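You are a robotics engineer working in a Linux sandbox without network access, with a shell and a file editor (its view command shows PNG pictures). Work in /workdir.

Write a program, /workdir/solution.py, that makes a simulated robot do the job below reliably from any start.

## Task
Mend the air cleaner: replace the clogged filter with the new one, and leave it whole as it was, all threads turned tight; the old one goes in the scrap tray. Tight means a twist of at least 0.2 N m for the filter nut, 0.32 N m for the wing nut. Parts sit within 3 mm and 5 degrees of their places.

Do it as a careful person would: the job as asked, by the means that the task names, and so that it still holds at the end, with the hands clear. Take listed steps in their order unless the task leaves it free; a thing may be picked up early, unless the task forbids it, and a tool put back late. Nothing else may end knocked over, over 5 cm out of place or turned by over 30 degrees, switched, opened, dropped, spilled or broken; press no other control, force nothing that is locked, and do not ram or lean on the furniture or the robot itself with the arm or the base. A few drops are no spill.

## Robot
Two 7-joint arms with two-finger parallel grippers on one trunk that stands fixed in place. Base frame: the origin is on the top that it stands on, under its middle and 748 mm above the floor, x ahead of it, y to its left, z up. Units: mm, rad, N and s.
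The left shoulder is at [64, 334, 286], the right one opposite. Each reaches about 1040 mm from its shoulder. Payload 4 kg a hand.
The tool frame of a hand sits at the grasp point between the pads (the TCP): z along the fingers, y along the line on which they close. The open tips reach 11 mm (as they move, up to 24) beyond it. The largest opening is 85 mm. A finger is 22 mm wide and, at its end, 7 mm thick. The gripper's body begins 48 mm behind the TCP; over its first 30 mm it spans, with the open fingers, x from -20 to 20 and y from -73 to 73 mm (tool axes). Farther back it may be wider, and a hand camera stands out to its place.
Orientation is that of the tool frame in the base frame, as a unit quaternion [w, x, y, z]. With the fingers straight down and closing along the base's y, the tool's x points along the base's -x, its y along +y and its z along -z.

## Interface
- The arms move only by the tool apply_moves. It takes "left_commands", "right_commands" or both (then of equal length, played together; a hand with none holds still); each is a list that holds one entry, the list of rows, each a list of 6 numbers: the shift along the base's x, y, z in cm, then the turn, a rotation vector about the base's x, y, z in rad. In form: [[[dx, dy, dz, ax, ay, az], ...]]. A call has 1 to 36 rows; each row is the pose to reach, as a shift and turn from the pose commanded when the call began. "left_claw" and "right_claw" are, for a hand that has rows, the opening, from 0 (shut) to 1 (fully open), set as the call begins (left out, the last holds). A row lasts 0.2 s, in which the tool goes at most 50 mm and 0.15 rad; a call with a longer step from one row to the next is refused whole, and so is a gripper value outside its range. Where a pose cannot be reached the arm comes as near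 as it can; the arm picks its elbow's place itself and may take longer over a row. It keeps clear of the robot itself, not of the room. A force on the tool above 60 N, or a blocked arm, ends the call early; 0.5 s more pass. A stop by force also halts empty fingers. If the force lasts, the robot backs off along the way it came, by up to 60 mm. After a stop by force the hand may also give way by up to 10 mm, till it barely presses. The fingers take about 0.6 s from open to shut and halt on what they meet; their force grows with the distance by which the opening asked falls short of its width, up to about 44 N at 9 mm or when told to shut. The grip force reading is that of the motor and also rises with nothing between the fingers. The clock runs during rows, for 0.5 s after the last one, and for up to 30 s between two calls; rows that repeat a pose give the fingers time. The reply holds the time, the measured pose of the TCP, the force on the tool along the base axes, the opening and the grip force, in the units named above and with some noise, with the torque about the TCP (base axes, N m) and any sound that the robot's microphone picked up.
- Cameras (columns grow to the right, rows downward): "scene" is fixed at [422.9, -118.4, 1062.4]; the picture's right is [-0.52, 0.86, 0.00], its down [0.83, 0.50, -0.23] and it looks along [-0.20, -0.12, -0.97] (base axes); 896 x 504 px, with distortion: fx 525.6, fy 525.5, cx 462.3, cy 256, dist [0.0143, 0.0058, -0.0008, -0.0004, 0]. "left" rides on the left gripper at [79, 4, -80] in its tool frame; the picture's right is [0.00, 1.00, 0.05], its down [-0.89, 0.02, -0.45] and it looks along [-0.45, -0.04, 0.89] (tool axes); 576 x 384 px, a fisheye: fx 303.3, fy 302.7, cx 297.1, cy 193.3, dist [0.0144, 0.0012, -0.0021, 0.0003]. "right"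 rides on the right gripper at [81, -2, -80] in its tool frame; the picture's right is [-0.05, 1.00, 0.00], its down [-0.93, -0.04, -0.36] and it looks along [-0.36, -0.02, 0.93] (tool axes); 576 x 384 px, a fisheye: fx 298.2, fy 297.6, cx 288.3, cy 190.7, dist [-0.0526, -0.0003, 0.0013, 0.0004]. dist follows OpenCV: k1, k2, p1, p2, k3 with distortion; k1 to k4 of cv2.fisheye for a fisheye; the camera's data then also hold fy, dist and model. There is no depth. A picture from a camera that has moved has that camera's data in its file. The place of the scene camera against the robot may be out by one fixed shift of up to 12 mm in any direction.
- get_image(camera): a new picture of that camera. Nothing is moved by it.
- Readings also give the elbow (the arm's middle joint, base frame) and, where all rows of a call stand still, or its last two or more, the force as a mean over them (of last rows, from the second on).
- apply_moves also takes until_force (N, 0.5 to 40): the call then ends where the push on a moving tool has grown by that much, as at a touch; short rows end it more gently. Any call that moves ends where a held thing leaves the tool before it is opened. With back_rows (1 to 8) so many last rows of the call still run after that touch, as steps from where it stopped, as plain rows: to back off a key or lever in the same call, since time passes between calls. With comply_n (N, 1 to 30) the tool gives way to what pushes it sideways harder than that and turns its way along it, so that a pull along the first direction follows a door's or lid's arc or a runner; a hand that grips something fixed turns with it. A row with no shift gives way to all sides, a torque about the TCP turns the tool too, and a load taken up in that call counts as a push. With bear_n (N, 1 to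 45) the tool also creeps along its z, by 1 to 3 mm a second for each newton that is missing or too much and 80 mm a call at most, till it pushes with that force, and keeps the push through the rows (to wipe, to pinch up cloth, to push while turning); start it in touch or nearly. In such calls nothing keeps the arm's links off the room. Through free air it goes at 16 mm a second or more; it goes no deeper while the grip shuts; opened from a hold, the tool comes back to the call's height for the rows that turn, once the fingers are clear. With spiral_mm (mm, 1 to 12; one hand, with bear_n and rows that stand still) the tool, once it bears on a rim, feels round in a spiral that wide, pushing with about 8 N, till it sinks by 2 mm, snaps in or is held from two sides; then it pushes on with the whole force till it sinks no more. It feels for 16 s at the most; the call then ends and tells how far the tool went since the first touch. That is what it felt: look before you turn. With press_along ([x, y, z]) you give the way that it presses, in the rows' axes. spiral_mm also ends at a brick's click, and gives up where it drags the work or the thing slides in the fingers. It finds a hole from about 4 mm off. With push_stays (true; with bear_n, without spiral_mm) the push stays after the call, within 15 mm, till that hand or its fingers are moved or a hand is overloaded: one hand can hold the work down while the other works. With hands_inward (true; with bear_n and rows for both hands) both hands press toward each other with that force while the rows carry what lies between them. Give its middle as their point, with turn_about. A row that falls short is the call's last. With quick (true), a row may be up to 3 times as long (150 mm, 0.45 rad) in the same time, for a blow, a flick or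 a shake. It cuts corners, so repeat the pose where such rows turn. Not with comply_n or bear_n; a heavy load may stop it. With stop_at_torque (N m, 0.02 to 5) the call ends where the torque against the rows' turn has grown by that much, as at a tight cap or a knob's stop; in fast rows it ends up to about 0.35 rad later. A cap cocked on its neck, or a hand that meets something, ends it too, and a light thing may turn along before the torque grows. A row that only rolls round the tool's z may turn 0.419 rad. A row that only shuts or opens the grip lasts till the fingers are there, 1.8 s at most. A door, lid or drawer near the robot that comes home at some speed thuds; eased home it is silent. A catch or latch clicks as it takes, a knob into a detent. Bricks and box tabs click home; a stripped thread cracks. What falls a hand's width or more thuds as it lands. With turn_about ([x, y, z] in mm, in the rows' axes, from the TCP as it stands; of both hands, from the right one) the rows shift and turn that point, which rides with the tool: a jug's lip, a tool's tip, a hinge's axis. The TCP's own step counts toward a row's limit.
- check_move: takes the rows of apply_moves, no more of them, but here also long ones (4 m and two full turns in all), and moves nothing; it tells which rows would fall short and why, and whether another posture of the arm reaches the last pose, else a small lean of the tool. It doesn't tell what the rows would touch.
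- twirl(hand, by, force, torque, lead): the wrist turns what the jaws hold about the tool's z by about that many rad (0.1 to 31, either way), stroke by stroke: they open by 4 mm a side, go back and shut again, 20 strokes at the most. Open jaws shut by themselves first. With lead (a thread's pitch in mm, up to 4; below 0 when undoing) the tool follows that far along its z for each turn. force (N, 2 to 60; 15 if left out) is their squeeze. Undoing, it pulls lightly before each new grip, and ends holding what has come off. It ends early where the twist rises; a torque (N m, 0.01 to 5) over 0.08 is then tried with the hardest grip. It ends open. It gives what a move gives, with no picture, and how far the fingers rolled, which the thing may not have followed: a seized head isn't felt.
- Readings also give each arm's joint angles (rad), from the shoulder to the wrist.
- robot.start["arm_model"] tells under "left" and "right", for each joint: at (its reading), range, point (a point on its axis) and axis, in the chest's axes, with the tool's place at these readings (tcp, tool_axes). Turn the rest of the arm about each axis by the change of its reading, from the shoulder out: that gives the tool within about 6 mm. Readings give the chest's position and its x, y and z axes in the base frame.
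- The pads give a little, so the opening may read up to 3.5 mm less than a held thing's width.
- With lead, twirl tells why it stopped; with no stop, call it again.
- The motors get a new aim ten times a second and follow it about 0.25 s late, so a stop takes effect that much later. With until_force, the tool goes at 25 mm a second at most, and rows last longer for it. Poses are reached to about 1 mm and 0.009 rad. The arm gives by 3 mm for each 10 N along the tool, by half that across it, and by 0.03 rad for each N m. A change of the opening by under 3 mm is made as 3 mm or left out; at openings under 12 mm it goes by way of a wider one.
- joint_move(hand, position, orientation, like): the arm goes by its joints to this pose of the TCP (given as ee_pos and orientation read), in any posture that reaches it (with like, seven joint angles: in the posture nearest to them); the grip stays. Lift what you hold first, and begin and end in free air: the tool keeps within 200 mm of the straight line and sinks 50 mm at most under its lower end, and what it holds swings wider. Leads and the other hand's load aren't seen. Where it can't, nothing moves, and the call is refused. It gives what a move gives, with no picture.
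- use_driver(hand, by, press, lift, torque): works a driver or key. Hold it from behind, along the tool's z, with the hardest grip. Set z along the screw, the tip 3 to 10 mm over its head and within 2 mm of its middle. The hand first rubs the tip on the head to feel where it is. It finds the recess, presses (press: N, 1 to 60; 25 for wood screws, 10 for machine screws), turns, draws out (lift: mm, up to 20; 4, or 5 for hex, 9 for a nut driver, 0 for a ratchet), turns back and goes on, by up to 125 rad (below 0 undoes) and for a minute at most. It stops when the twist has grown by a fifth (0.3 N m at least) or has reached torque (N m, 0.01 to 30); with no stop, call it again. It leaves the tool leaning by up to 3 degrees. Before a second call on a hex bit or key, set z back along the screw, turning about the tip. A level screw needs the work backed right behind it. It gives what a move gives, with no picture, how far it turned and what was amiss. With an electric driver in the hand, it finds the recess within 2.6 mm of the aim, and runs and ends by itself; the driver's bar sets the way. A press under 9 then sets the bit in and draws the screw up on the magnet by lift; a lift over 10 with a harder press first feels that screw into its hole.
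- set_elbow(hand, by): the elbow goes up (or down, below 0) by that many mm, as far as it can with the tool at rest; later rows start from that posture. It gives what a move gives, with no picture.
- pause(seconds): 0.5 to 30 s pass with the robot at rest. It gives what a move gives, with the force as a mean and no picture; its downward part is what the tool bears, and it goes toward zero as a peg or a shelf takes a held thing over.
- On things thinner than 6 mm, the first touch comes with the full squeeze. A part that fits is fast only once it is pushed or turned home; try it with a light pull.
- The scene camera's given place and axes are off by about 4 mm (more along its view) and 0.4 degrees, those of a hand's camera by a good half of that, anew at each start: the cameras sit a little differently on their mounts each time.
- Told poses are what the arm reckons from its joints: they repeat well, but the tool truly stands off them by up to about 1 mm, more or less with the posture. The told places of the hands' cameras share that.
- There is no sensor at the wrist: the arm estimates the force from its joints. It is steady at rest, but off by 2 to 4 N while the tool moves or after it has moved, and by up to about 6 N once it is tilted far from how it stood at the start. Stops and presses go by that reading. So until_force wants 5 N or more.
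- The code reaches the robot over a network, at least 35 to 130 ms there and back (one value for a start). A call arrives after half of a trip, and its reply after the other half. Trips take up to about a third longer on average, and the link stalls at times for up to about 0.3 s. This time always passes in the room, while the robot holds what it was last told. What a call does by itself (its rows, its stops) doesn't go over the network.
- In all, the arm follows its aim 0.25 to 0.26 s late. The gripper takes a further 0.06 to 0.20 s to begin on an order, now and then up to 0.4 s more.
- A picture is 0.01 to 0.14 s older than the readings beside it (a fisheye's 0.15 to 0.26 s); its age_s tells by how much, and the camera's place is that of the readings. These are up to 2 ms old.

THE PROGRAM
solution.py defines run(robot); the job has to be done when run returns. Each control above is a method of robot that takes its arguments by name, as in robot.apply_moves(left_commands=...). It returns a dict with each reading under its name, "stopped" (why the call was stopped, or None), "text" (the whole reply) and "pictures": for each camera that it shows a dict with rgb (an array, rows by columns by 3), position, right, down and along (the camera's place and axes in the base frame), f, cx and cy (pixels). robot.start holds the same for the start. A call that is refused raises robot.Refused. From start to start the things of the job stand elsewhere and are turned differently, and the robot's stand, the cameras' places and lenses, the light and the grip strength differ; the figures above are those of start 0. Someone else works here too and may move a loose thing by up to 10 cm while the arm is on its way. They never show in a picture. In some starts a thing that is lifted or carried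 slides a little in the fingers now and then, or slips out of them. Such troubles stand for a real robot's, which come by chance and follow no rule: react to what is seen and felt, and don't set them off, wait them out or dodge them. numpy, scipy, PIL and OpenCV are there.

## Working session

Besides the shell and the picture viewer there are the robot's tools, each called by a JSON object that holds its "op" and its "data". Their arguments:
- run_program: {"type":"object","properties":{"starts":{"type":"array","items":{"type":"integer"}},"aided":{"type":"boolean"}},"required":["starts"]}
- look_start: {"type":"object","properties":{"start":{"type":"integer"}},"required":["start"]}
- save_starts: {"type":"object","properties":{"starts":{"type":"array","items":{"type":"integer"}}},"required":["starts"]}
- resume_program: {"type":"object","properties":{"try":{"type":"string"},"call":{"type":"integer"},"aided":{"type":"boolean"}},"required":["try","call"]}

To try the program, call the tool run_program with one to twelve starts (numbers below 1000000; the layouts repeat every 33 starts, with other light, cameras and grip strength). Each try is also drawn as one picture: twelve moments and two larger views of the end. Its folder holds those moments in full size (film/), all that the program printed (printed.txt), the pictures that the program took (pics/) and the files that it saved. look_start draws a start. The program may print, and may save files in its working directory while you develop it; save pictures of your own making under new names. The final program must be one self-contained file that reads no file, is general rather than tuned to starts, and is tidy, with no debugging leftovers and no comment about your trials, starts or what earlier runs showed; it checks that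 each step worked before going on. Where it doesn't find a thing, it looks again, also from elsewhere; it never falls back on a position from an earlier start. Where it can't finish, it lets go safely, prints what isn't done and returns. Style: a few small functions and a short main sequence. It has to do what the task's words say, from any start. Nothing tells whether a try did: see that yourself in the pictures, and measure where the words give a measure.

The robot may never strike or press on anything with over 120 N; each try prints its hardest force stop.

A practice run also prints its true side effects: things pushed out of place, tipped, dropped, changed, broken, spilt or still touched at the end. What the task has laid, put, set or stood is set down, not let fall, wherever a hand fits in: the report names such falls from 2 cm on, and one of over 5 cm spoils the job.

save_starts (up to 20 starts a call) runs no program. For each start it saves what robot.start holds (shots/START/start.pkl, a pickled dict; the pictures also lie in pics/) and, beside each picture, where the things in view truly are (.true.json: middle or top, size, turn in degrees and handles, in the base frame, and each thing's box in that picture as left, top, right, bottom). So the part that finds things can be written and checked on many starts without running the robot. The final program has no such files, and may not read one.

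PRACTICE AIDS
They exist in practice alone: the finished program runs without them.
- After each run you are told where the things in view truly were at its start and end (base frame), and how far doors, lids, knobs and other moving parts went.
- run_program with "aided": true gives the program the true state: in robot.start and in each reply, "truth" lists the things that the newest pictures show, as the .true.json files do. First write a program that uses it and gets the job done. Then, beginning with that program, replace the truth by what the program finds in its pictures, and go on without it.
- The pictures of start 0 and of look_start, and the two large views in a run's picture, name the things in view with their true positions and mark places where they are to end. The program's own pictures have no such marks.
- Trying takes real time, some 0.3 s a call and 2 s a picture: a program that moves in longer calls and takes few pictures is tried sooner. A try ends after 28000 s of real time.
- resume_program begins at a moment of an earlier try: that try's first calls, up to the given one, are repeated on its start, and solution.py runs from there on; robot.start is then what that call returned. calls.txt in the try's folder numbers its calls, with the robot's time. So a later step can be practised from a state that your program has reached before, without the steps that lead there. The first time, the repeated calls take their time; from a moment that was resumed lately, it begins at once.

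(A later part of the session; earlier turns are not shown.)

```bash
cd /workdir; ls; ls src dev; wc -l src/*; cat src/4_job.py
```

```text
dev
final_045.py
pics
runs
shots
solution.py
src
src_024
src_026
src_032
src_043
src_046
start0
dev:
L.sh
audit.py
audit2.py
base.py
build.py
cam.py
cases.pkl
col.pkl
data.py
drop.sh
ed.py
ev.py
ev2.py
exp_tight.txt
exp_topple.txt
last.py
lint.py
maps
maps.pkl
mk.py
mkset.py
motion1.py
plan.py
plan2.py
plan3.out
plan3.py
res.pkl
stress.out
stress.py
t1.py
t10.py
t11.py
t12.py
t13.py
t14.py
t15.py
t16.py
t17.py
t18.py
t19.py
t2.py
t20.py
t21.py
t22.py
t23.py
t24.out
t24.py
t25.py
t26.py
t27.py
t28.py
t29.py
t3.py
t4.py
t40.py
t41.py
t42.py
t43.py
t44.py
t45.py
t5.py
t6.py
t7.py
t8.py
t9.py
tones.pkl
vt.py

src:
1_head.py
2_arm.py
3_vision.py
4_job.py
9_debug.py
old
    130 src/1_head.py
    171 src/2_arm.py
    259 src/3_vision.py
    627 src/4_job.py
     62 src/9_debug.py
      0 src/old
   1249 total
class Job:
    """The arms, the parts, and what has been learned about the bench."""

    def __init__(self, robot):
        self.arms = [Arm(robot, 'left'), Arm(robot, 'right')]
        self.wing_nut = Part('wing nut', lathe(HUB) + block_pair(*WINGS), is_black, stands_out,
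                             waist=17.6, seat=142, tight=0.32)
        self.cover = Part('filter cover', lathe(COVER), is_red, waist=45, seat=48)
        self.nut = Part('filter nut', lathe(NUT), is_brass, stands_out, waist=26.2, seat=108, tight=0.2, faint=0.12)
        self.old = Part('clogged filter', lathe(FILTER), is_dull, waist=56, seat=48)
        self.new = Part('new filter', lathe(FILTER), is_orange, waist=56, seat=48)
        self.tray = Part('scrap tray', lathe(TRAY), is_blue)
        self.parts = [self.wing_nut, self.cover, self.nut, self.old, self.new]
        for part in self.parts:
            part.on_stud = part is not self.new
        self.bench = 0.0                               # z of the bench
        self.scale = 1.0                               # size of this air cleaner against the nominal one
        self.stud = np.zeros(2)                        # x, y of the stud
        self.main = None                               # the arm that works at the stud
        self.stroke = None                             # yaws between which that hand rolls there
        self.bare = np.ones_like(BENCH_MIDDLE)         # cells of BENCH_GRID that are free of fixed things
        self.beyond = np.zeros(self.bare.shape)        # how deep each cell lies in what stands ahead of the cleaner
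        self.relay = None                              # a place kept free for passing a part between the hands
        self.failures = 0                              # of the present step
        self.troubles = Trouble, robot.Refused
        self.random = np.random.default_rng(0)

    def resize(self, scale):
        self.scale = scale
        for part in self.parts:
            part.resize(scale)

    @property
    def stud_tip(self):
        return self.bench + STUD_HEIGHT * self.scale

    @property
    def cruise(self):
        return self.stud_tip + 60

    def at_stud(self, z, yaw):
        return np.r_[self.stud, z, yaw, 0]

    def seated(self, part):
        """The height of the TCP when it holds the part on its seat."""
        return self.bench + part.seat + part.grip

    def doubt(self, count):
        """Noise for merits, so that a step that failed is tried another way."""
        return self.random.normal(0, 2 * self.failures, count)

    def standing(self, but):
        """What stands on the bench, as upright cylinders: x, y, radius, top."""
        loose = [part.cylinder() for part in self.parts + [self.tray]
                 if part is not but and not part.on_stud and not part.lost]
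        columns = [(*arm.foot, 61, ROBOT_HEIGHT) for arm in self.arms]
        return np.array(loose + columns + TRUNK + [(*self.stud, self.cover.radius, self.stud_tip)])

    def obstacles(self, but):
        """Those cylinders and, as thin ones, all unknown things, taken to rise steeply from their edges."""
        low = np.minimum(STEEP * ndimage.distance_transform_edt(~self.bare) * CELL, STUD_HEIGHT)
        tall = np.minimum(STEEP * ndimage.maximum_filter1d(self.beyond, 21), TALLEST)
        unknown = np.dstack([BENCH_GRID, 0 * low, self.bench + np.maximum(low, tall)])[::2, ::2]
        return np.r_[unknown[~self.bare[::2, ::2]], self.standing(but)]


# ---------------------------------------------------------------- planning

def gaps(pose, discs, obstacles):
    """For each disc that rides on the hand and each obstacle near: the gap beside it, the disc's z, its top."""
    points = pose[:3] + attitude(*pose[3:]).apply(discs[:, :3])
    near = obstacles[norm(obstacles[:, :2] - pose[:2], axis=1) < 160 + 250 * abs(pose[4]) + obstacles[:, 2]]
    beside = cdist(points[:, :2], near[:, :2]) - discs[:, 3:] - near[:, 2]
    return beside, points[:, 2:] - discs[:, 3:] * abs(np.sin(pose[4])), near[:, 3]


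def safe_height(job, arm, pose, obstacles):
    """The least z at which the hand and its load are well clear of everything round a pose."""
    discs = np.r_[HAND, np.pad(arm.cargo[::5], ((0, 0), (0, 1)))] if arm.load else HAND
    beside, heights, tops = gaps(pose, discs, obstacles)
    below = np.where((beside < 25) & (tops < ROBOT_HEIGHT), tops, job.bench).max(1, initial=job.bench + 15)
    return pose[2] + (below + 12 - heights[:, 0]).max()


def merit(job, arm, pose, obstacles):
    """How well the hand fits into a pose: above zero if it is clear and not cramped, -inf if out of reach."""
    twist = abs(pose[3] - arm.bearing(pose))
    if twist > 2.3 or not (arm.reaches(pose) and arm.reaches(at_height(pose, job.cruise))):
        return -np.inf
    beside, heights, tops = gaps(pose, HAND, obstacles)
    gap = np.maximum(beside, heights - tops).min(initial=20)
    cramp = max(CRAMPED - norm(drawn_back(pose, TOOL_LENGTH)[:2] - arm.foot), 0)
    ease = gap - 3 * twist - 10 * abs(pose[4]) - cramp / 5
    return 22 + ease - 100 * (gap < 2) - 45 * (cramp > 0)


def holds(job, part, at, ways, obstacles):
    """The holds within reach on a part that rests in a pose, for some ways (arm, lean, end lean)."""
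    for arm, lean, end_lean in ways:
        twists = TWISTS
        if part.winged or at[4] == LYING:
            turns = [0] if at[4] == LYING and lean != end_lean else [0, np.pi] if at[4] else [np.pi / 2, -np.pi / 2]
            twists = wrap(at[3] - arm.bearing(at) + np.array(turns))
        for yaw in arm.bearing(at) + twists:
            pose = part.grip_pose(at, yaw, lean)
            hold = Hold(merit(job, arm, pose, obstacles), arm, pose, end_lean)
            if np.isfinite(hold.merit):
                yield hold


def ways_forward(job, at, wish):
    """The ways to hold a part that bring it nearer to being upright in the wished (arm, lean)."""
    return [(arm, *TURN_OVER) for arm in job.arms] if at[4] else [(*wish, wish[1])]


def best_hold(job, part, at, wish):
    """A hold that is a way forward if one fits in, else the best by which the part can be moved."""
    forward = ways_forward(job, at, wish)
    ways = forward + [(arm, lean, lean) for arm in job.arms for lean in LEANS]
    found = list(holds(job, part, at, ways, job.obstacles(part)))
    if not found:
        raise Trouble(f'no hand can get to the {part.name} or to its place')
    merits = [hold.merit + 40 * ((hold.arm, hold.pose[4], hold.end_lean) in forward) for hold in found]
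    return found[np.argmax(merits + job.doubt(len(found)))]


def free_places(job, part, spare_relay):
    """Clear places on the bench, the roomiest and handiest first."""
    room = ndimage.distance_transform_edt(job.bare) * CELL
    for x, y, radius, top in job.standing(part):
        room = np.minimum(room, distances([x, y]) - radius - 10 - top / 15)
    merits = np.minimum(room - part.radius, 50) - norm((BENCH_GRID - [230, job.stud[1]]) * [0.2, 0.06], axis=-1)
    usable = (room > part.radius + 10) & (BENCH_GRID[..., 0] > 0) & (BENCH_GRID % 15 == 0).all(-1)
    if spare_relay and job.failures < 3:
        merits -= np.maximum(part.radius + 100 - distances(job.relay), 0)
        usable &= ~within(job.relay, part.radius + 60)
    return BENCH_GRID[usable][np.argsort(job.doubt(usable.sum()) - merits[usable])]


def placement(job, arm, xy, floor, obstacles):
    """The best way to set the arm's load down at xy: merit, the hand's pose, and the pose the part then has."""
    part, lean = arm.load, arm.hold.end_lean
    points = attitude(0, lean).apply(arm.cargo)
    low, high = points.min(0), points.max(0)
    z = floor + max(-low[2], tip_depth(arm.read('grip_width'), lean))
    poses = [np.array([*xy - (low[0] + high[0]) / 2 * heading(yaw), z, yaw, lean]) for yaw in arm.bearing(xy) + TWISTS]
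    merits = [merit(job, arm, pose, obstacles) for pose in poses]
    pose = poses[np.argmax(merits)]
    if lean == arm.hold.pose[4]:
        yaw, tilt = part.pose[3] + pose[3] - arm.hold.pose[3], part.pose[4]
    else:
        yaw, tilt = pose[3], part.pose[4] - LYING
    return max(merits), pose, np.r_[xy, floor + (high[2] - low[2]) / 2, yaw, tilt, 0]


# ---------------------------------------------------------------- moving about

def lifted(job, arm, route, obstacles):
    """Two paths along a route that clear everything: one high up, one no higher than need be."""
    heights = ndimage.maximum_filter1d([safe_height(job, arm, pose, obstacles) for pose in route], 3)
    end = at_height(route[-1], max(route[-1, 2], heights[-1]))
    low = ndimage.grey_closing(heights, 5)
    high = np.maximum(low, np.maximum(route[:, 2], job.cruise))
    return [np.array([arm.aim, *map(at_height, route, levels), end]) for levels in (high, low)]


def travel(job, arm, pose, hover=0, **options):
    """Move to a place over a pose, by a way that the arm can follow on into that pose. A load is kept low."""
    arm.parked = False
    if job.failures or not arm.load:
        arm.unwind()
    obstacles = job.obstacles(arm.load)
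    high, low = zip(*[lifted(job, arm, route, obstacles) for route in arm.routes(at_height(pose, pose[2] + hover))])
    for paths in (low, high) if arm.load else (high, low):
        for k in np.argsort([path[:, 2].mean() + 2 * k for k, path in enumerate(paths)]):
            if arm.count_reachable([*paths[k], pose]) > len(paths[k]):
                return arm.play(spaced(paths[k], 20 if paths is low or pose[2] < job.cruise else 35), **options)
    arm.barred.append(pose)
    raise Trouble(f'the {arm.side} arm has no way to where it has to go')


def park(job, arm):
    if not arm.parked:
        travel(job, arm, np.array([200, 700 * arm.outward, 400, 1.2 * arm.outward, 0]))
        arm.parked = True


def go(job, arm, pose, **options):
    """Travel, with the other arm out of the way."""
    for other in job.arms:
        if other is not arm:
            park(job, other)
    travel(job, arm, pose, **options)


# ---------------------------------------------------------------- finding things

def fit_on_seat(job, views, part, region):
    part.pose[2] = job.bench + part.seat
    return fit(views, part, region - 1.0, np.full(region.shape, part.pose[2]), part.rests()[:1])


def fit_on_stud(job, views, part, odds, floor):
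    """The best sighting of the part caught on the stud, at any height and maybe askew; it is given as upright."""
    heights = part.height / 2 + np.arange(3, job.stud_tip - job.bench - part.seat, 5)
    rest = list(product(heights, np.arange(12) * np.pi / 6, (0, 0.2, 0.45), [0]))
    sighting = fit(views, part, np.where(within(job.stud, 0.65 * part.flank), odds, -1), floor, [rest])
    x, y, z, yaw, tilt, _ = sighting.pose
    return sighting._replace(pose=np.r_[[x, y] + 0.4 * part.height * tilt * heading(yaw), z, yaw, 0, 0])


def size_by(job, views, part, scales, region):
    """Place and size the air cleaner so that a part on its seat shows best. True if enough of it showed."""
    sightings = {}
    for scale in scales:
        job.resize(scale)
        sightings[scale] = fit_on_seat(job, views, part, region)
    job.resize(max(scales, key=lambda scale: sightings[scale].merit))
    job.stud = sightings[job.scale].pose[:2]
    return sightings[job.scale].score > 0.33


def sight(job, views, part, region):
    """The best sighting of a loose part in a region: at rest, less likely among fixed things, or caught on the stud."""
    for other in job.parts:
        if other is not part and not other.on_stud and not other.lost:
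            region = region & ~within(other.pose, other.radius)
    seat = within(job.stud, job.old.radius)
    odds = np.where(region & (job.beyond < 25), part.odds() - 0.35 * ~(job.bare | seat), -1)
    floor = job.bench + np.where(seat, part.seat, TRAY_FLOOR * within(job.tray.pose, 55))
    return likeliest([fit(views, part, odds, floor, part.rests()), fit_on_stud(job, views, part, odds, floor)])


def believe(job, part, sighting, least=0.42):
    """Take the part to be where it was sighted, if enough of it showed. True if so."""
    part.lost = sighting.score < least
    if not part.lost:
        part.pose = sighting.pose
        part.on_stud = norm(part.pose[:2] - job.stud) < max(part.flank, 0.55 * part.height)
    return not part.lost


def look_closely(job, arm, part):
    return believe(job, part, sight(job, [arm.look()], part, within(part.pose, 30 + part.radius)))


def overlook(job, xy):
    """A picture of a place from well above it, by the hand that is better placed."""
    xy = np.array([np.clip(xy[0], 200, 340), xy[1]])
    arm = min(job.arms, key=lambda arm: abs(norm(xy - arm.foot) - 430) + 120 * arm.parked)
    xy = arm.foot + np.clip(norm(xy - arm.foot), 320, 600) * heading(arm.bearing(xy))
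    go(job, arm, np.r_[xy, job.cruise + 40, 0, 0])
    return arm.look()


def look_round(job, place):
    """Pairs of pictures and the regions they show, first round a place, then all over the bench."""
    first = np.add(place[:2], [40, 0])
    for xy in [first, *sorted(LOOKOUTS, key=lambda xy: norm(xy - first))]:
        yield [overlook(job, xy + [0, side]) for side in (-45, 45)], within(xy, 320)


def search(job, part):
    """Look for a loose part, each time telling it another way. False if even the best sighting is doubtful."""
    if len(part.missed) == TRIES:
        raise Trouble(f'the search for the {part.name} is given up')
    if part.missed:
        part.colours.reverse()
    part.missed.append(tuple(part.pose[:2]))
    sightings = []
    for views, region in look_round(job, part.missed[0]):
        sightings.append(sight(job, views, part, region))
        if sightings[-1].merit > 0.62 and believe(job, part, sightings[-1], least=0.4):
            return True
    if not believe(job, part, likeliest(sightings), least=0.3):
        raise Trouble(f'the {part.name} was not found')
    return False


def search_tray(job):
    if not any(find_tray(views, job.tray, job.bench) for views, _ in look_round(job, job.tray.pose)):
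        raise Trouble('the scrap tray was not found')


def recognise(job, views):
    """Find the air cleaner, its rough size, the tray and the new filter. True if all were seen."""
    return (size_by(job, views, job.cover, (0.88, 0.94, 1.0, 1.07), BENCH_GRID[..., 0] > 0)
            and find_tray(views, job.tray, job.bench)
            and believe(job, job.new, sight(job, views, job.new, ~within(job.stud, 60))))


def map_bench(job, views):
    job.bare = np.sum([view.bare_bench() for view in views], 0) >= 2
    job.bare |= within(job.new.pose, 50) | within(job.tray.pose, 100)
    x = BENCH_GRID[..., 0]
    job.beyond = x - np.maximum.accumulate(np.where(job.bare | (x < job.stud[0] + 90), x, x.min()))


def survey(job):
    """Look over the bench with both hands, map it, and choose the arm that works at the stud."""
    views = []
    for arm in sorted(job.arms, key=lambda arm: -arm.aim[1] * arm.outward):
        travel(job, arm, np.array([300, 420 * arm.outward, 400, 0, 0]))
        views.append(arm.look())
    for arm in job.arms:
        go(job, arm, np.array([300, 130 * arm.outward, 400, 0, 0]))
        views.append(arm.look())
    if not recognise(job, views) and not recognise(job, views + [overlook(job, xy) for xy in LOOKOUTS]):
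        raise Trouble('the air cleaner, the tray or the new filter was not found')
    map_bench(job, views)
    poses = [job.at_stud(z, 0) for z in (job.seated(job.old), job.cruise)]
    job.main = max(job.arms, key=lambda arm: (all(map(arm.reaches, poses)), -abs(norm(job.stud - arm.foot) - 470)))


def feel_bench(job):
    """Choose a place that both hands can get to, and feel the bench's height there."""
    obstacles = job.obstacles(None)
    for least, xy in product(COMFORTS, free_places(job, job.old, spare_relay=False)):
        at = np.r_[xy, job.bench + job.old.height / 2, 0, 0, 0]
        fitting = {arm: [hold for hold in holds(job, job.old, at, [(arm, 0, 0)], obstacles) if hold.merit > least]
                   for arm in job.arms}
        if all(fitting.values()):
            pose = max(fitting[job.main], key=lambda hold: hold.merit).pose
            go(job, job.main, at_height(pose, job.cruise), opening=0)
            job.relay, job.bench = xy, job.main.feel_top(0, 25)
            return
    raise Trouble('there is no free place on the bench')


def roll_limit(job, step):
    """How far the hand over the stud can roll one way, with room to spare between its camera and the robot."""
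    yaws = step * np.arange(34)
    places = job.stud + (7 + job.failures) * heading(yaws)
    counts = [job.main.count_reachable([np.r_[xy, z, yaw, 0] for xy, yaw in zip(places, yaws)])
              for z in (job.seated(job.nut), job.seated(job.wing_nut), job.cruise)]
    return step * (min(counts) - 1.5)


def find_stroke(job):
    """Find the half turn over the stud, or as much of it as there is room for, that strains the arm least."""
    low, high = roll_limit(job, -0.1), roll_limit(job, 0.1)
    length = min(np.pi, high - low)
    if length < 1.6:
        raise Trouble('the hand has no room to turn the nuts')
    slack = min(0.2, (high - low - length) / 2)
    first = np.clip(job.main.bearing(job.stud) - length / 2, low + slack, high - length - slack)
    job.stroke = first, first + length
    return job.stroke


def look_at_stud(job, yaw):
    job.main.line(job.at_stud(job.cruise, yaw))
    return job.main.look()


def in_stroke(job, yaw):
    """That yaw or the opposite one, whichever the hand over the stud can roll to."""
    middle = np.mean(job.stroke)
    return np.clip(middle + wrap(yaw - middle, np.pi), *job.stroke)


def find_wing_nut(job, views):
    """The wing nut's place on the stud, and the yaw at which the fingers fit beside its wings."""
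    _, shown, poses = zip(*[fit_on_seat(job, [view], job.wing_nut, within(job.stud, 12)) for view in views])
    if min(shown) < 0.3:
        raise Trouble('the wing nut was not seen on the stud')
    return np.mean(poses, 0)[:2], in_stroke(job, poses[-1][3] + np.pi / 2)


def measure_cleaner(job):
    """Find the stud's place by looking from both sides, and the cleaner's size by touch."""
    arm = job.main
    go(job, arm, job.at_stud(job.cruise, 0), opening=85)
    views = [look_at_stud(job, yaw) for yaw in find_stroke(job)]
    size_by(job, views, job.wing_nut, np.arange(0.86, 1.15, 0.02), within(job.stud, 25))
    job.stud, beside_wings = find_wing_nut(job, views)
    arm.line(job.at_stud(job.cruise, beside_wings), wait=3, opening=28)
    growth = (arm.feel_top(job.bench + job.wing_nut.seat, 35) - job.bench) / job.wing_nut.seat
    if abs(growth - 1) > 0.1:
        raise Trouble('the cover was not felt where it was seen')
    job.resize(job.scale * growth)
    job.stud, _ = find_wing_nut(job, views)


# ---------------------------------------------------------------- taking and setting down

def unscrew(job, part):
    """Turn the held nut off stroke by stroke."""
    arm, (first, last), z = job.main, job.stroke, job.main.aim[2]
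    for _ in range(STROKES):
        z = min(z + PITCH * (last - arm.aim[3]) / (2 * np.pi), job.seated(part) + THREAD)
        arm.line(job.at_stud(z, last), rate=0.3)
        if arm.load_is_free():
            return
        arm.regrasp(part, job.at_stud(z, first))
    raise Trouble(f'the {part.name} does not come off')


def reach_round(job, part):
    """Bring the open fingers round a part on the stud: at its seat, or across it where a search has found it."""
    arm, pose = job.main, job.at_stud(job.seated(part), 0)
    if part.missed and not part.tight:
        pose = part.grip_pose(part.pose, in_stroke(job, part.pose[3]), 0)
    go(job, arm, np.r_[pose[:2], max(job.cruise, pose[2] + 30), 0, 0])
    if part.tight:
        pose[3], _ = find_stroke(job)
    if part.winged:
        _, pose[3] = find_wing_nut(job, [look_at_stud(job, 0)])
    arm.align(pose, opening=opening_for(part.waist))
    arm.to_height(pose[2] + 30)
    if arm.touch(pose[2]) and arm.aim[2] > pose[2] + 3:
        part.lose(pose)
        raise Trouble(f'the fingers do not get round the {part.name}')


def take_off(job, part):
    """Take the uppermost part off the stud. Returns the arm that holds it."""
    arm, part.pose[4] = job.main, 0
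    reach_round(job, part)
    arm.grasp(part)
    if part.tight:
        unscrew(job, part)
    part.pose = np.r_[arm.aim[:2], arm.pose[2] - part.grip + part.height / 2, arm.aim[3] + np.pi / 2, 0, 0]
    arm.carry(Hold(0, arm, np.r_[arm.aim[:4], 0], 0))
    arm.to_height(job.stud_tip + part.grip + 12, step=10)
    return arm


def approach(job, part, wish):
    """Bring a hand over a loose part and look. Returns the hold on it, or None if it is not as it was."""
    tilt, plan = part.pose[4], best_hold(job, part, part.pose, wish)
    go(job, plan.arm, plan.pose, hover=HOVER, opening=85)
    if plan.arm.touch(plan.pose[2] + HOVER):
        plan.arm.barred.append(plan.pose)
        raise Trouble(f'something is in the way to the {part.name}')
    if not look_closely(job, plan.arm, part) or part.pose[4] != tilt:
        return None
    found = holds(job, part, part.pose, [(plan.arm, plan.pose[4], plan.end_lean)], job.obstacles(part))
    return next((hold for hold in found if alike(hold.pose, plan.pose, 0.15)), None)


def pick(job, part, wish):
    """Take a part from wherever it is. Returns the arm that holds it."""
    for _ in range(TRIES):
        if part.lost:
            search(job, part)
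        if part.on_stud:
            return take_off(job, part)
        hold = approach(job, part, wish)
        if hold:
            arm = hold.arm
            arm.align(hold.pose, opening=opening_for(part.width(part.pose)))
            if arm.touch(hold.pose[2]):
                arm.to_height(arm.aim[2] + 3)
            if arm.aim[2] < hold.pose[2] + 10:
                arm.grasp(part)
                arm.carry(hold)
                return arm
    raise Trouble(f'the {part.name} could not be picked up')


def set_down(job, arm, pose, landing):
    """Lower the held part by touch, let go, and see that it is there."""
    part = arm.load
    go(job, arm, pose)
    if not arm.touch(pose[2] - 10) or arm.aim[2] > pose[2] + 20:
        job.bare &= ~within(pose, 30)
        raise Trouble(f'the {part.name} found no footing')
    part.pose = landing
    arm.release()
    if not look_closely(job, arm, part):
        search(job, part)


def stow(job, arm, wish, spare_relay=True):
    """Set the held part down at a clear place from which it can get on toward the wished hand."""
    part, obstacles = arm.load, job.obstacles(arm.load)
    for least, xy in product(COMFORTS, free_places(job, part, spare_relay)):
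        fitness, pose, landing = placement(job, arm, xy, job.bench, obstacles)
        later = holds(job, part, landing, ways_forward(job, landing, wish), obstacles)
        if fitness > least and any(hold.merit > least for hold in later):
            return set_down(job, arm, pose, landing)
    raise Trouble(f'there is no free place for the {part.name}')


def fetch(job, part, wish):
    """Get the part upright into the wished (arm, lean), setting it down in between if need be."""
    for _ in range(TRIES):
        arm = pick(job, part, wish)
        if not part.pose[4] and (arm, arm.hold.end_lean) == wish:
            return
        stow(job, arm, wish, spare_relay=False)
    raise Trouble(f'the {part.name} could not be got into the right hand')


def put_aside(job, part):
    """Take a part off the stud and stand it on the bench; one that is clearly seen to have fallen can stay for now."""
    wish = job.main, 0
    if (part.lost and not search(job, part)) or part.on_stud:
        stow(job, pick(job, part, wish), wish)


def scrap(job, part):
    """Stand a part in the tray, and see that it is in it."""
    search_tray(job)
    if part.lost:
        search(job, part)
    if norm(part.pose[:2] - job.tray.pose[:2]) < 40 and not part.on_stud:
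        return
    floor = job.bench + TRAY_FLOOR
    hold = best_hold(job, part, np.r_[job.tray.pose[:2], floor + part.height / 2, 0, 0, 0], (job.main, 0))
    fetch(job, part, (hold.arm, hold.end_lean))
    set_down(job, hold.arm, *placement(job, hold.arm, job.tray.pose[:2], floor, job.obstacles(part))[1:])
    search_tray(job)
    if norm(part.pose[:2] - job.tray.pose[:2]) > 40:
        raise Trouble(f'the {part.name} is not in the tray')


# ---------------------------------------------------------------- assembling

def lower_onto_stud(job, part):
    """Lower the held part over the stud, feeling for the hole if it lands on something."""
    arm, seated = job.main, job.seated(part)
    go(job, arm, job.at_stud(seated, 0))
    arm.align(job.at_stud(seated, find_stroke(job)[1] if part.tight else 0))
    arm.touch(seated - 6)
    if arm.pose[2] > (job.stud_tip + part.grip - 2.2 if part.tight else seated + 4):
        arm.play([arm.aim] * 2, bear_n=8, spiral_mm=6)
    if arm.pose[2] > seated + 20:
        raise Trouble(f'the {part.name} does not go over the stud')


def start_thread(job, part):
    """Give the held nut its first half turn round the stud, pressing lightly, and feel that it holds."""
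    arm, (x, y) = job.main, job.main.aim[:2] - job.stud
    turns = np.linspace(0, job.stroke[0] - arm.aim[3], 14)[1:]
    places = job.stud + np.hypot(x, y) * heading(np.arctan2(y, x) + turns)
    arm.play([np.r_[xy, arm.aim[2], arm.aim[3] + turn, 0] for xy, turn in zip(places, turns)], bear_n=5)
    arm.to_height(arm.aim[2] + 2)
    if arm.load_is_free():
        part.on_stud = False
        raise Trouble(f'the {part.name} did not catch the thread')


def screw_down(job, part):
    """Run the nut down; where it drags, go on bit by bit until it keeps resisting, with more twist than is asked."""
    arm, (first, last) = job.main, job.stroke
    z, resistance, idle = job.seated(part) + 1.5, 0, []
    arm.align(job.at_stud(z, first), opening=opening_for(part.waist))
    for _ in range(STROKES):
        arm.regrasp(part, job.at_stud(z + PITCH / 2, last))
        idle.append(arm.read('ft_torque')[2])
        drags = resistance or arm.line(job.at_stud(z, first), rate=0.25, stop_at_torque=0.3)
        while drags and arm.aim[3] > first + 0.05:
            arm.line(arm.aim - [0, 0, 0, 0.12, 0])
            twist = arm.read('ft_torque')[2] - np.median(idle)
            resistance = max(0, resistance + twist - 0.75 * part.tight)
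            if resistance > 1.6 and twist > part.tight + 0.15:
                return
    raise Trouble(f'the {part.name} does not get tight')


def put_on(job, part):
    """Put a part on the stud, turn it tight if it is a nut, and feel that it is down on its seat."""
    arm, top = job.main, job.bench + part.seat + part.height
    put_aside(job, part)
    fetch(job, part, (arm, 0))
    lower_onto_stud(job, part)
    part.on_stud = True
    if part.tight:
        start_thread(job, part)
        screw_down(job, part)
    yaw = arm.aim[3]
    if part.winged and arm.read('grip_width') < 30:
        yaw = np.clip(yaw + np.copysign(np.pi / 2, np.mean(job.stroke) - yaw), *job.stroke)  # across the wings
    arm.release()
    arm.align(job.at_stud(top, yaw), opening=14)
    if abs(arm.feel_top(top, 15) - top) > 2.5:
        raise Trouble(f'the {part.name} is not down on its seat')


# ---------------------------------------------------------------- the job

def free_hands(job):
    """Put down what is held: at a clear place or, as a last resort, right where it is."""
    for arm in job.arms:
        part = arm.load
        if part and part.on_stud:
            arm.release()
        elif part and job.failures not in (TRIES // 2, TRIES - 1):
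            stow(job, arm, (arm, 0))
        elif part:
            arm.touch(job.bench)
            arm.release()
            part.lose(arm.aim)


def withdraw(job):
    for arm in job.arms:
        park(job, arm)


def attempt(job, step, *parts):
    """Do a step; after trouble, put down what is held and try again. True if it was done."""
    for job.failures in range(TRIES):
        try:
            free_hands(job)
            step(job, *parts)
            return True
        except job.troubles as trouble:
            print(f'{step.__name__}: {trouble}')
        for part in parts:
            if part.missed and job.failures % 4 == 3:  # its sighting leads nowhere
                part.lose(part.pose)
    return False


def run(robot):
    job = Job(robot)
    steps = [(survey,), (feel_bench,), (measure_cleaner,),
             (put_aside, job.wing_nut), (put_aside, job.cover), (put_aside, job.nut), (scrap, job.old),
             (put_on, job.new), (put_on, job.nut), (put_on, job.cover), (put_on, job.wing_nut)]
    while steps and attempt(job, *steps[0]):
        steps.pop(0)
    attempt(job, withdraw)
    for step, *parts in steps:
        print('Not done:', step.__name__.replace('_', ' '), *(f'the {part.name}' for part in parts))wc: src/old: Is a directory
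```

```bash
cd /workdir; cat src/1_head.py src/2_arm.py
```

```text
"""Replace the air cleaner's clogged filter.

Units are mm, rad, N and N m. The pose of a hand is [x, y, z, yaw, lean]: the yaw is the heading of
the tool's x, the lean a turn about the line on which the fingers close. The pose of a part is
[x, y, z, yaw, tilt, roll]: its middle, the heading and angle of its tilt, and a turn about its axis.
"""
import re
from collections import namedtuple
from contextlib import suppress
from itertools import product

import cv2
import numpy as np
from numpy.linalg import norm
from scipy import ndimage
from scipy.spatial.distance import cdist
from scipy.spatial.transform import Rotation

TRIES = 12
STROKES = 36
PITCH = 1.0
STUD_HEIGHT = 151.5
TOOL_LENGTH = 309.5
SHOULDER_HEIGHT = 286.0
ROBOT_HEIGHT = 600.0
CRAMPED = 295.0                 # with the wrist nearer to the arm's foot, the shoulder may turn over
TRAY_FLOOR = 4.0
STEEP, TALLEST = 1.9, 315.0     # unknown things are taken to rise from their edges at this slope, to this height
THREAD = 8.0                    # how far above its seat a nut meets the thread
HOVER = 45.0                    # how far from a part the hand stands to look at it
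LYING = np.pi / 2
COMFORTS = (0, -20, -45)        # least merits of a hand's pose: at ease, then more and more cramped
LEANS = (0, 0.2, -0.2, 0.4, -0.4, 0.6, -0.6)
TURN_OVER = (0.6, -0.92)        # leans at which a fallen part is taken and set down again
TWISTS = np.linspace(-1.8, 1.8, 19)
LOOKOUTS = np.array([(x, y) for x in (200, 340) for y in (-560, -280, 0, 280, 560)])

CELL = 5
BENCH_GRID = np.dstack(np.mgrid[-200:600:CELL, -850:850:CELL]).astype(float)
BENCH_MIDDLE = (abs(BENCH_GRID - [140, 0]) < [150, 500]).all(-1)

# The robot's trunk as upright cylinders (x, y, radius, top); the open hand with its camera as
# discs in the tool frame (x, y, z, radius).
TRUNK = [(0, 0, 55, 130), (55, 0, 35, 130), (-25, 0, 35, ROBOT_HEIGHT)]
HAND = np.array([(0, side * y, z, radius) for side in (1, -1)
                 for y, z, radius in ((35, 18, 12), (45, 10, 12), (54, -15, 20))]
                + [(70, 0, -55, 35), (0, 0, -75, 48), (0, 0, -150, 48), (0, 0, -230, 48), (0, 0, -310, 55)])

# Outlines (radius, z) at nominal size, from the lower hole round the outside to the upper one.
COVER = [(38, 0), (41, 0), (41, 62.8), (23.5, 75), (22.4, 94), (4, 94)]
FILTER = [(13, 0), (28, 0), (28, 5), (28, 55), (28, 60), (4.6, 60)]
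NUT = [(4.6, 0), (7.5, 0), (7.5, 3.5), (13.1, 3.5), (13.1, 16), (4.6, 16)]
HUB = [(4.8, 0), (8.8, 0), (8.8, 16.4), (3.5, 16.4)]
TRAY = [(88, 0), (88, 36)]

# Pairs of blocks: half thickness, inner and outer distance from the axis, bottom, top.
WINGS = (3.1, 9, 21.8, 3.5, 20)
OPEN_PADS = (10.8, 42.6, 49.3, 0, 35.5)

# A way to hold a part: how good it is, the hand's pose, and the lean at which to set the part down.
Hold = namedtuple('Hold', 'merit arm pose end_lean')

# A part in pictures: how likely it is all in all, the share of its edges that show, and its pose.
Sighting = namedtuple('Sighting', 'merit score pose')

# A colour, as the logarithms of red over green, of green over blue, and of red.
Tone = namedtuple('Tone', 'red yellow light')


class Trouble(Exception):
    """A step did not work."""


def likeliest(choices):
    return max(choices, key=lambda choice: choice.merit)


def wrap(angle, period=2 * np.pi):
    return (angle + period / 2) % period - period / 2


def heading(angle):
    return np.stack([np.cos(angle), np.sin(angle)], -1)


def attitude(yaw, lean, askew=0):
    return Rotation.from_euler('ZYX', [yaw, lean, np.pi + askew])


def at_height(pose, z):
    return np.r_[pose[:2], z, pose[3:]]


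def drawn_back(pose, distance):
    yaw, lean = pose[3:]
    return pose + distance * np.array([np.sin(lean) * np.cos(yaw), np.sin(lean) * np.sin(yaw), np.cos(lean), 0, 0])


def alike(pose, other, yaw):
    return (abs(pose - other) < [12, 12, 12, yaw, 0.1]).all()


def tip_depth(opening, lean=0):
    """How far the fingertips reach below the TCP."""
    return (24 - (opening - 10) ** 2 / 440) * np.cos(lean) + 11 * abs(np.sin(lean))


def opening_for(width):
    return float(np.clip(width + 26, 56, 85))


def distances(xy):
    return norm(BENCH_GRID - xy[:2], axis=-1)


def within(xy, distance):
    return distances(xy) < distance


def value_at(cells, poses):
    """What a map over BENCH_GRID holds at the places of the poses."""
    return ndimage.map_coordinates(cells, ((poses[:, :2] - BENCH_GRID[0, 0]) / CELL).T, order=0, mode='nearest')


def spaced(path, step, rate=0.14):
    """Poses along a path after its first, at most a step and a turn of rate apart."""
    ways = np.diff(path, axis=0)
    clock = np.r_[0, np.cumsum(np.maximum(norm(ways[:, :3], axis=1) / step, norm(ways[:, 3:], axis=1) / rate))]
    ticks = np.linspace(0, clock[-1], int(clock[-1]) + 2)[1:]
    return list(np.transpose([np.interp(ticks, clock, column) for column in np.transpose(path)]))
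class Arm:
    """One arm. It keeps track of the commanded pose, to which all rows are relative."""

    def __init__(self, robot, side):
        self.robot, self.side, self.reply = robot, side, robot.start
        self.foot = np.array(robot.start['arm_model'][side]['point'][0][:2])
        self.outward = np.sign(self.foot[1])
        self.camera_errors = []  # tool frame
        self.bench_tone = None   # as this hand's camera shows it
        self.load = None         # the part in the fingers
        self.cargo = None        # points of that part, tool frame
        self.hold = None         # how it was taken
        self.barred = []         # poses to which no way was found
        self.parked = False
        self.sync()

    def read(self, name):
        return np.array(self.reply[f'{self.side}_{name}'])

    def bearing(self, xy):
        return np.arctan2(xy[1] - self.foot[1], xy[0] - self.foot[0])

    @property
    def turn(self):
        return Rotation.from_quat(np.roll(self.read('orientation'), -1))

    @property
    def pose(self):
        """The measured pose; the wrist joint tells which full turn the yaw is in."""
        point = self.read('ee_pos')
        yaw, lean, _ = self.turn.as_euler('ZYX')
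        rough = self.bearing(point) - self.outward * self.read('joint angles')[6]
        return np.r_[point, rough + wrap(yaw - rough), lean]

    def sync(self):
        self.aim, self.askew = self.pose, wrap(self.turn.as_euler('ZYX')[2] - np.pi)

    def reaches(self, pose):
        stretch = norm(drawn_back(pose, TOOL_LENGTH)[:3] - [*self.foot, SHOULDER_HEIGHT])
        return 255 < stretch < 710 and not any(alike(pose, barred, 0.3) for barred in self.barred)

    def rows(self, poses):
        rows, askew, back = [], self.askew, attitude(*self.aim[3:], self.askew).inv()
        for pose in poses:
            askew -= np.clip(askew, -0.04, 0.04)
            turn = (attitude(*pose[3:], askew) * back).as_rotvec()
            if abs(turn[2] - (pose[3] - self.aim[3])) > np.pi:
                turn *= 1 - 2 * np.pi / norm(turn)
            rows.append(np.r_[(pose[:3] - self.aim[:3]) / 10, turn].tolist())
        return {f'{self.side}_commands': [rows]}

    def count_reachable(self, poses):
        """How many of the poses the arm can go through, one after the other."""
        short = re.search(r'row (\d+)', self.robot.check_move(**self.rows(poses))['text'])
        return int(short[1]) - 1 if short else len(poses)

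    def play(self, poses, opening=None, **options):
        """Go through the poses. True if a touch or a twist that was asked for ended the move."""
        if len(poses) > 36:
            return self.play(poses[:36], opening, **options) or self.play(poses[36:], **options)
        if opening is not None:
            options[f'{self.side}_claw'] = opening / 85
            self.load = None
        self.reply = self.robot.apply_moves(**self.rows(poses), **options)
        self.aim, self.askew = np.array(poses[-1]), 0
        stop = self.reply['stopped'] or ('out of reach' if 'out of reach' in self.reply['text'] else '')
        if "row's line" in stop:
            self.aim[2] = self.pose[2]
        elif stop or 'bear_n' in options:
            self.sync()
        if self.load and ('left the tool' in stop or self.read('grip_width') < self.load.waist - 6):
            part = self.load
            if not part.on_stud:
                part.lose(self.aim)
            self.play([self.aim], opening=opening_for(part.waist))
            raise Trouble(f'the {part.name} slipped out of the hand')
        if stop and 'asked' not in stop and 'spiral_mm' not in options:
            raise Trouble(f'the {self.side} arm stopped: {stop}')
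        return bool(stop)

    def line(self, pose, step=20, rate=0.14, wait=0, **options):
        return self.play([self.aim] * wait + spaced([self.aim, pose], step, rate), **options)

    def to_height(self, z, **options):
        return self.line(at_height(self.aim, z), **options)

    def touch(self, z):
        """Feel the way to a height. True if something was met."""
        return self.to_height(z, step=max(4, abs(z - self.aim[2]) / 30), until_force=7)

    def align(self, pose, **options):
        """Come to rest in free air, then move over the pose with what error was left taken out."""
        self.play([self.aim], **options)
        self.sync()
        self.line(at_height(pose, self.aim[2]))

    def routes(self, pose):
        """Paths to a pose, round the arm's foot, straight or bent; the hand turns all along, first, last, or both."""
        ends = np.array([self.aim, pose])
        radius = min(*norm(ends[:, :2] - self.foot, axis=1), CRAMPED + 10)
        upright = np.c_[self.bearing(ends.T), [0, 0]]
        attitudes = [ends[:, 3:], ends[[1, 1], 3:], ends[[0, 0], 3:], upright, 0 * upright]
        for bend, on_the_way in product((0, -70, 70), attitudes):
            path = np.linspace(*np.c_[ends[:, :3], on_the_way], 24)
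            x, y = path[1:-1, :2].T
            least = self.foot[0] + np.sqrt(np.maximum(radius ** 2 - (y - self.foot[1]) ** 2, 0))
            x[:] = np.maximum(x + bend * np.sin(np.linspace(0.15, 3, 22)), least)
            yield np.r_[np.linspace(self.aim, path[0], 5), path[1:-1], np.linspace(path[-1], pose, 5)]

    def unwind(self):
        """If the shoulder has turned over backwards, bring it round again, high above the bench."""
        joints = self.read('joint angles')
        if joints[1] > 0 or abs(joints[2]) < 1:
            return
        for yaw in sorted((0.9, -0.9), key=lambda yaw: abs(self.bearing(self.aim) + self.outward / 2 - yaw)):
            with suppress(Trouble, self.robot.Refused):
                self.to_height(max(self.aim[2], 360))
                self.reply = self.robot.joint_move(
                    hand=self.side, position=np.r_[self.foot + 320 * heading(yaw), 380].tolist(),
                    orientation=np.roll(attitude(yaw, 0).as_quat(), 1).tolist(),
                    like=[float(-self.outward * yaw), 0.02, 0, 1.6, 0, 1.5, 0])
                return self.sync()

    def grasp(self, part):
        self.play([self.aim], opening=0)
        if not -6 < self.read('grip_width') - part.waist < (30 if part.winged else 12):
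            part.lose(self.aim)
            self.release()
            raise Trouble(f'the fingers did not get the {part.name}')
        self.load, part.lost, part.missed = part, False, []

    def carry(self, hold):
        """From now on the load goes with the hand."""
        self.hold, self.load.on_stud = hold, False
        self.cargo = self.turn.inv().apply(self.load.points() - self.pose[:3])

    def regrasp(self, part, pose):
        """Open, turn back to a pose, and take hold of the part again."""
        self.line(pose, rate=0.35, wait=2, opening=opening_for(part.waist))
        self.grasp(part)

    def release(self):
        """Open the fingers and draw the hand back."""
        self.play([self.aim], opening=opening_for(self.read('grip_width')))
        self.line(drawn_back(self.aim, HOVER))

    def feel_top(self, expected, margin):
        """The height of the surface under the fingertips."""
        depth = tip_depth(self.read('grip_width'))
        self.to_height(expected + depth + margin)
        if not self.touch(expected + depth - margin):
            raise Trouble('nothing was felt where a surface should be')
        top = self.pose[2] - depth
        self.to_height(self.aim[2] + 30)
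        return top

    def load_is_free(self):
        """Pull lightly at the held nut, to feel whether a thread holds it."""
        before = self.pose[2]
        self.to_height(before + 4)
        return self.pose[2] > before + 2.5

    def look(self):
        """Open the hand and take a picture; the finger pads in it show where the camera truly sits."""
        self.play([self.aim], opening=85)
        view = View(self.robot.get_image(camera=self.side)['pictures'][self.side], self.bench_tone)
        if self.bench_tone is None:
            self.bench_tone = view.bench_tone
        self.camera_errors.append(self.turn.inv().apply(camera_error(view, self.pose)))
        view.eye -= self.turn.apply(np.median(self.camera_errors, 0))
        return view
```

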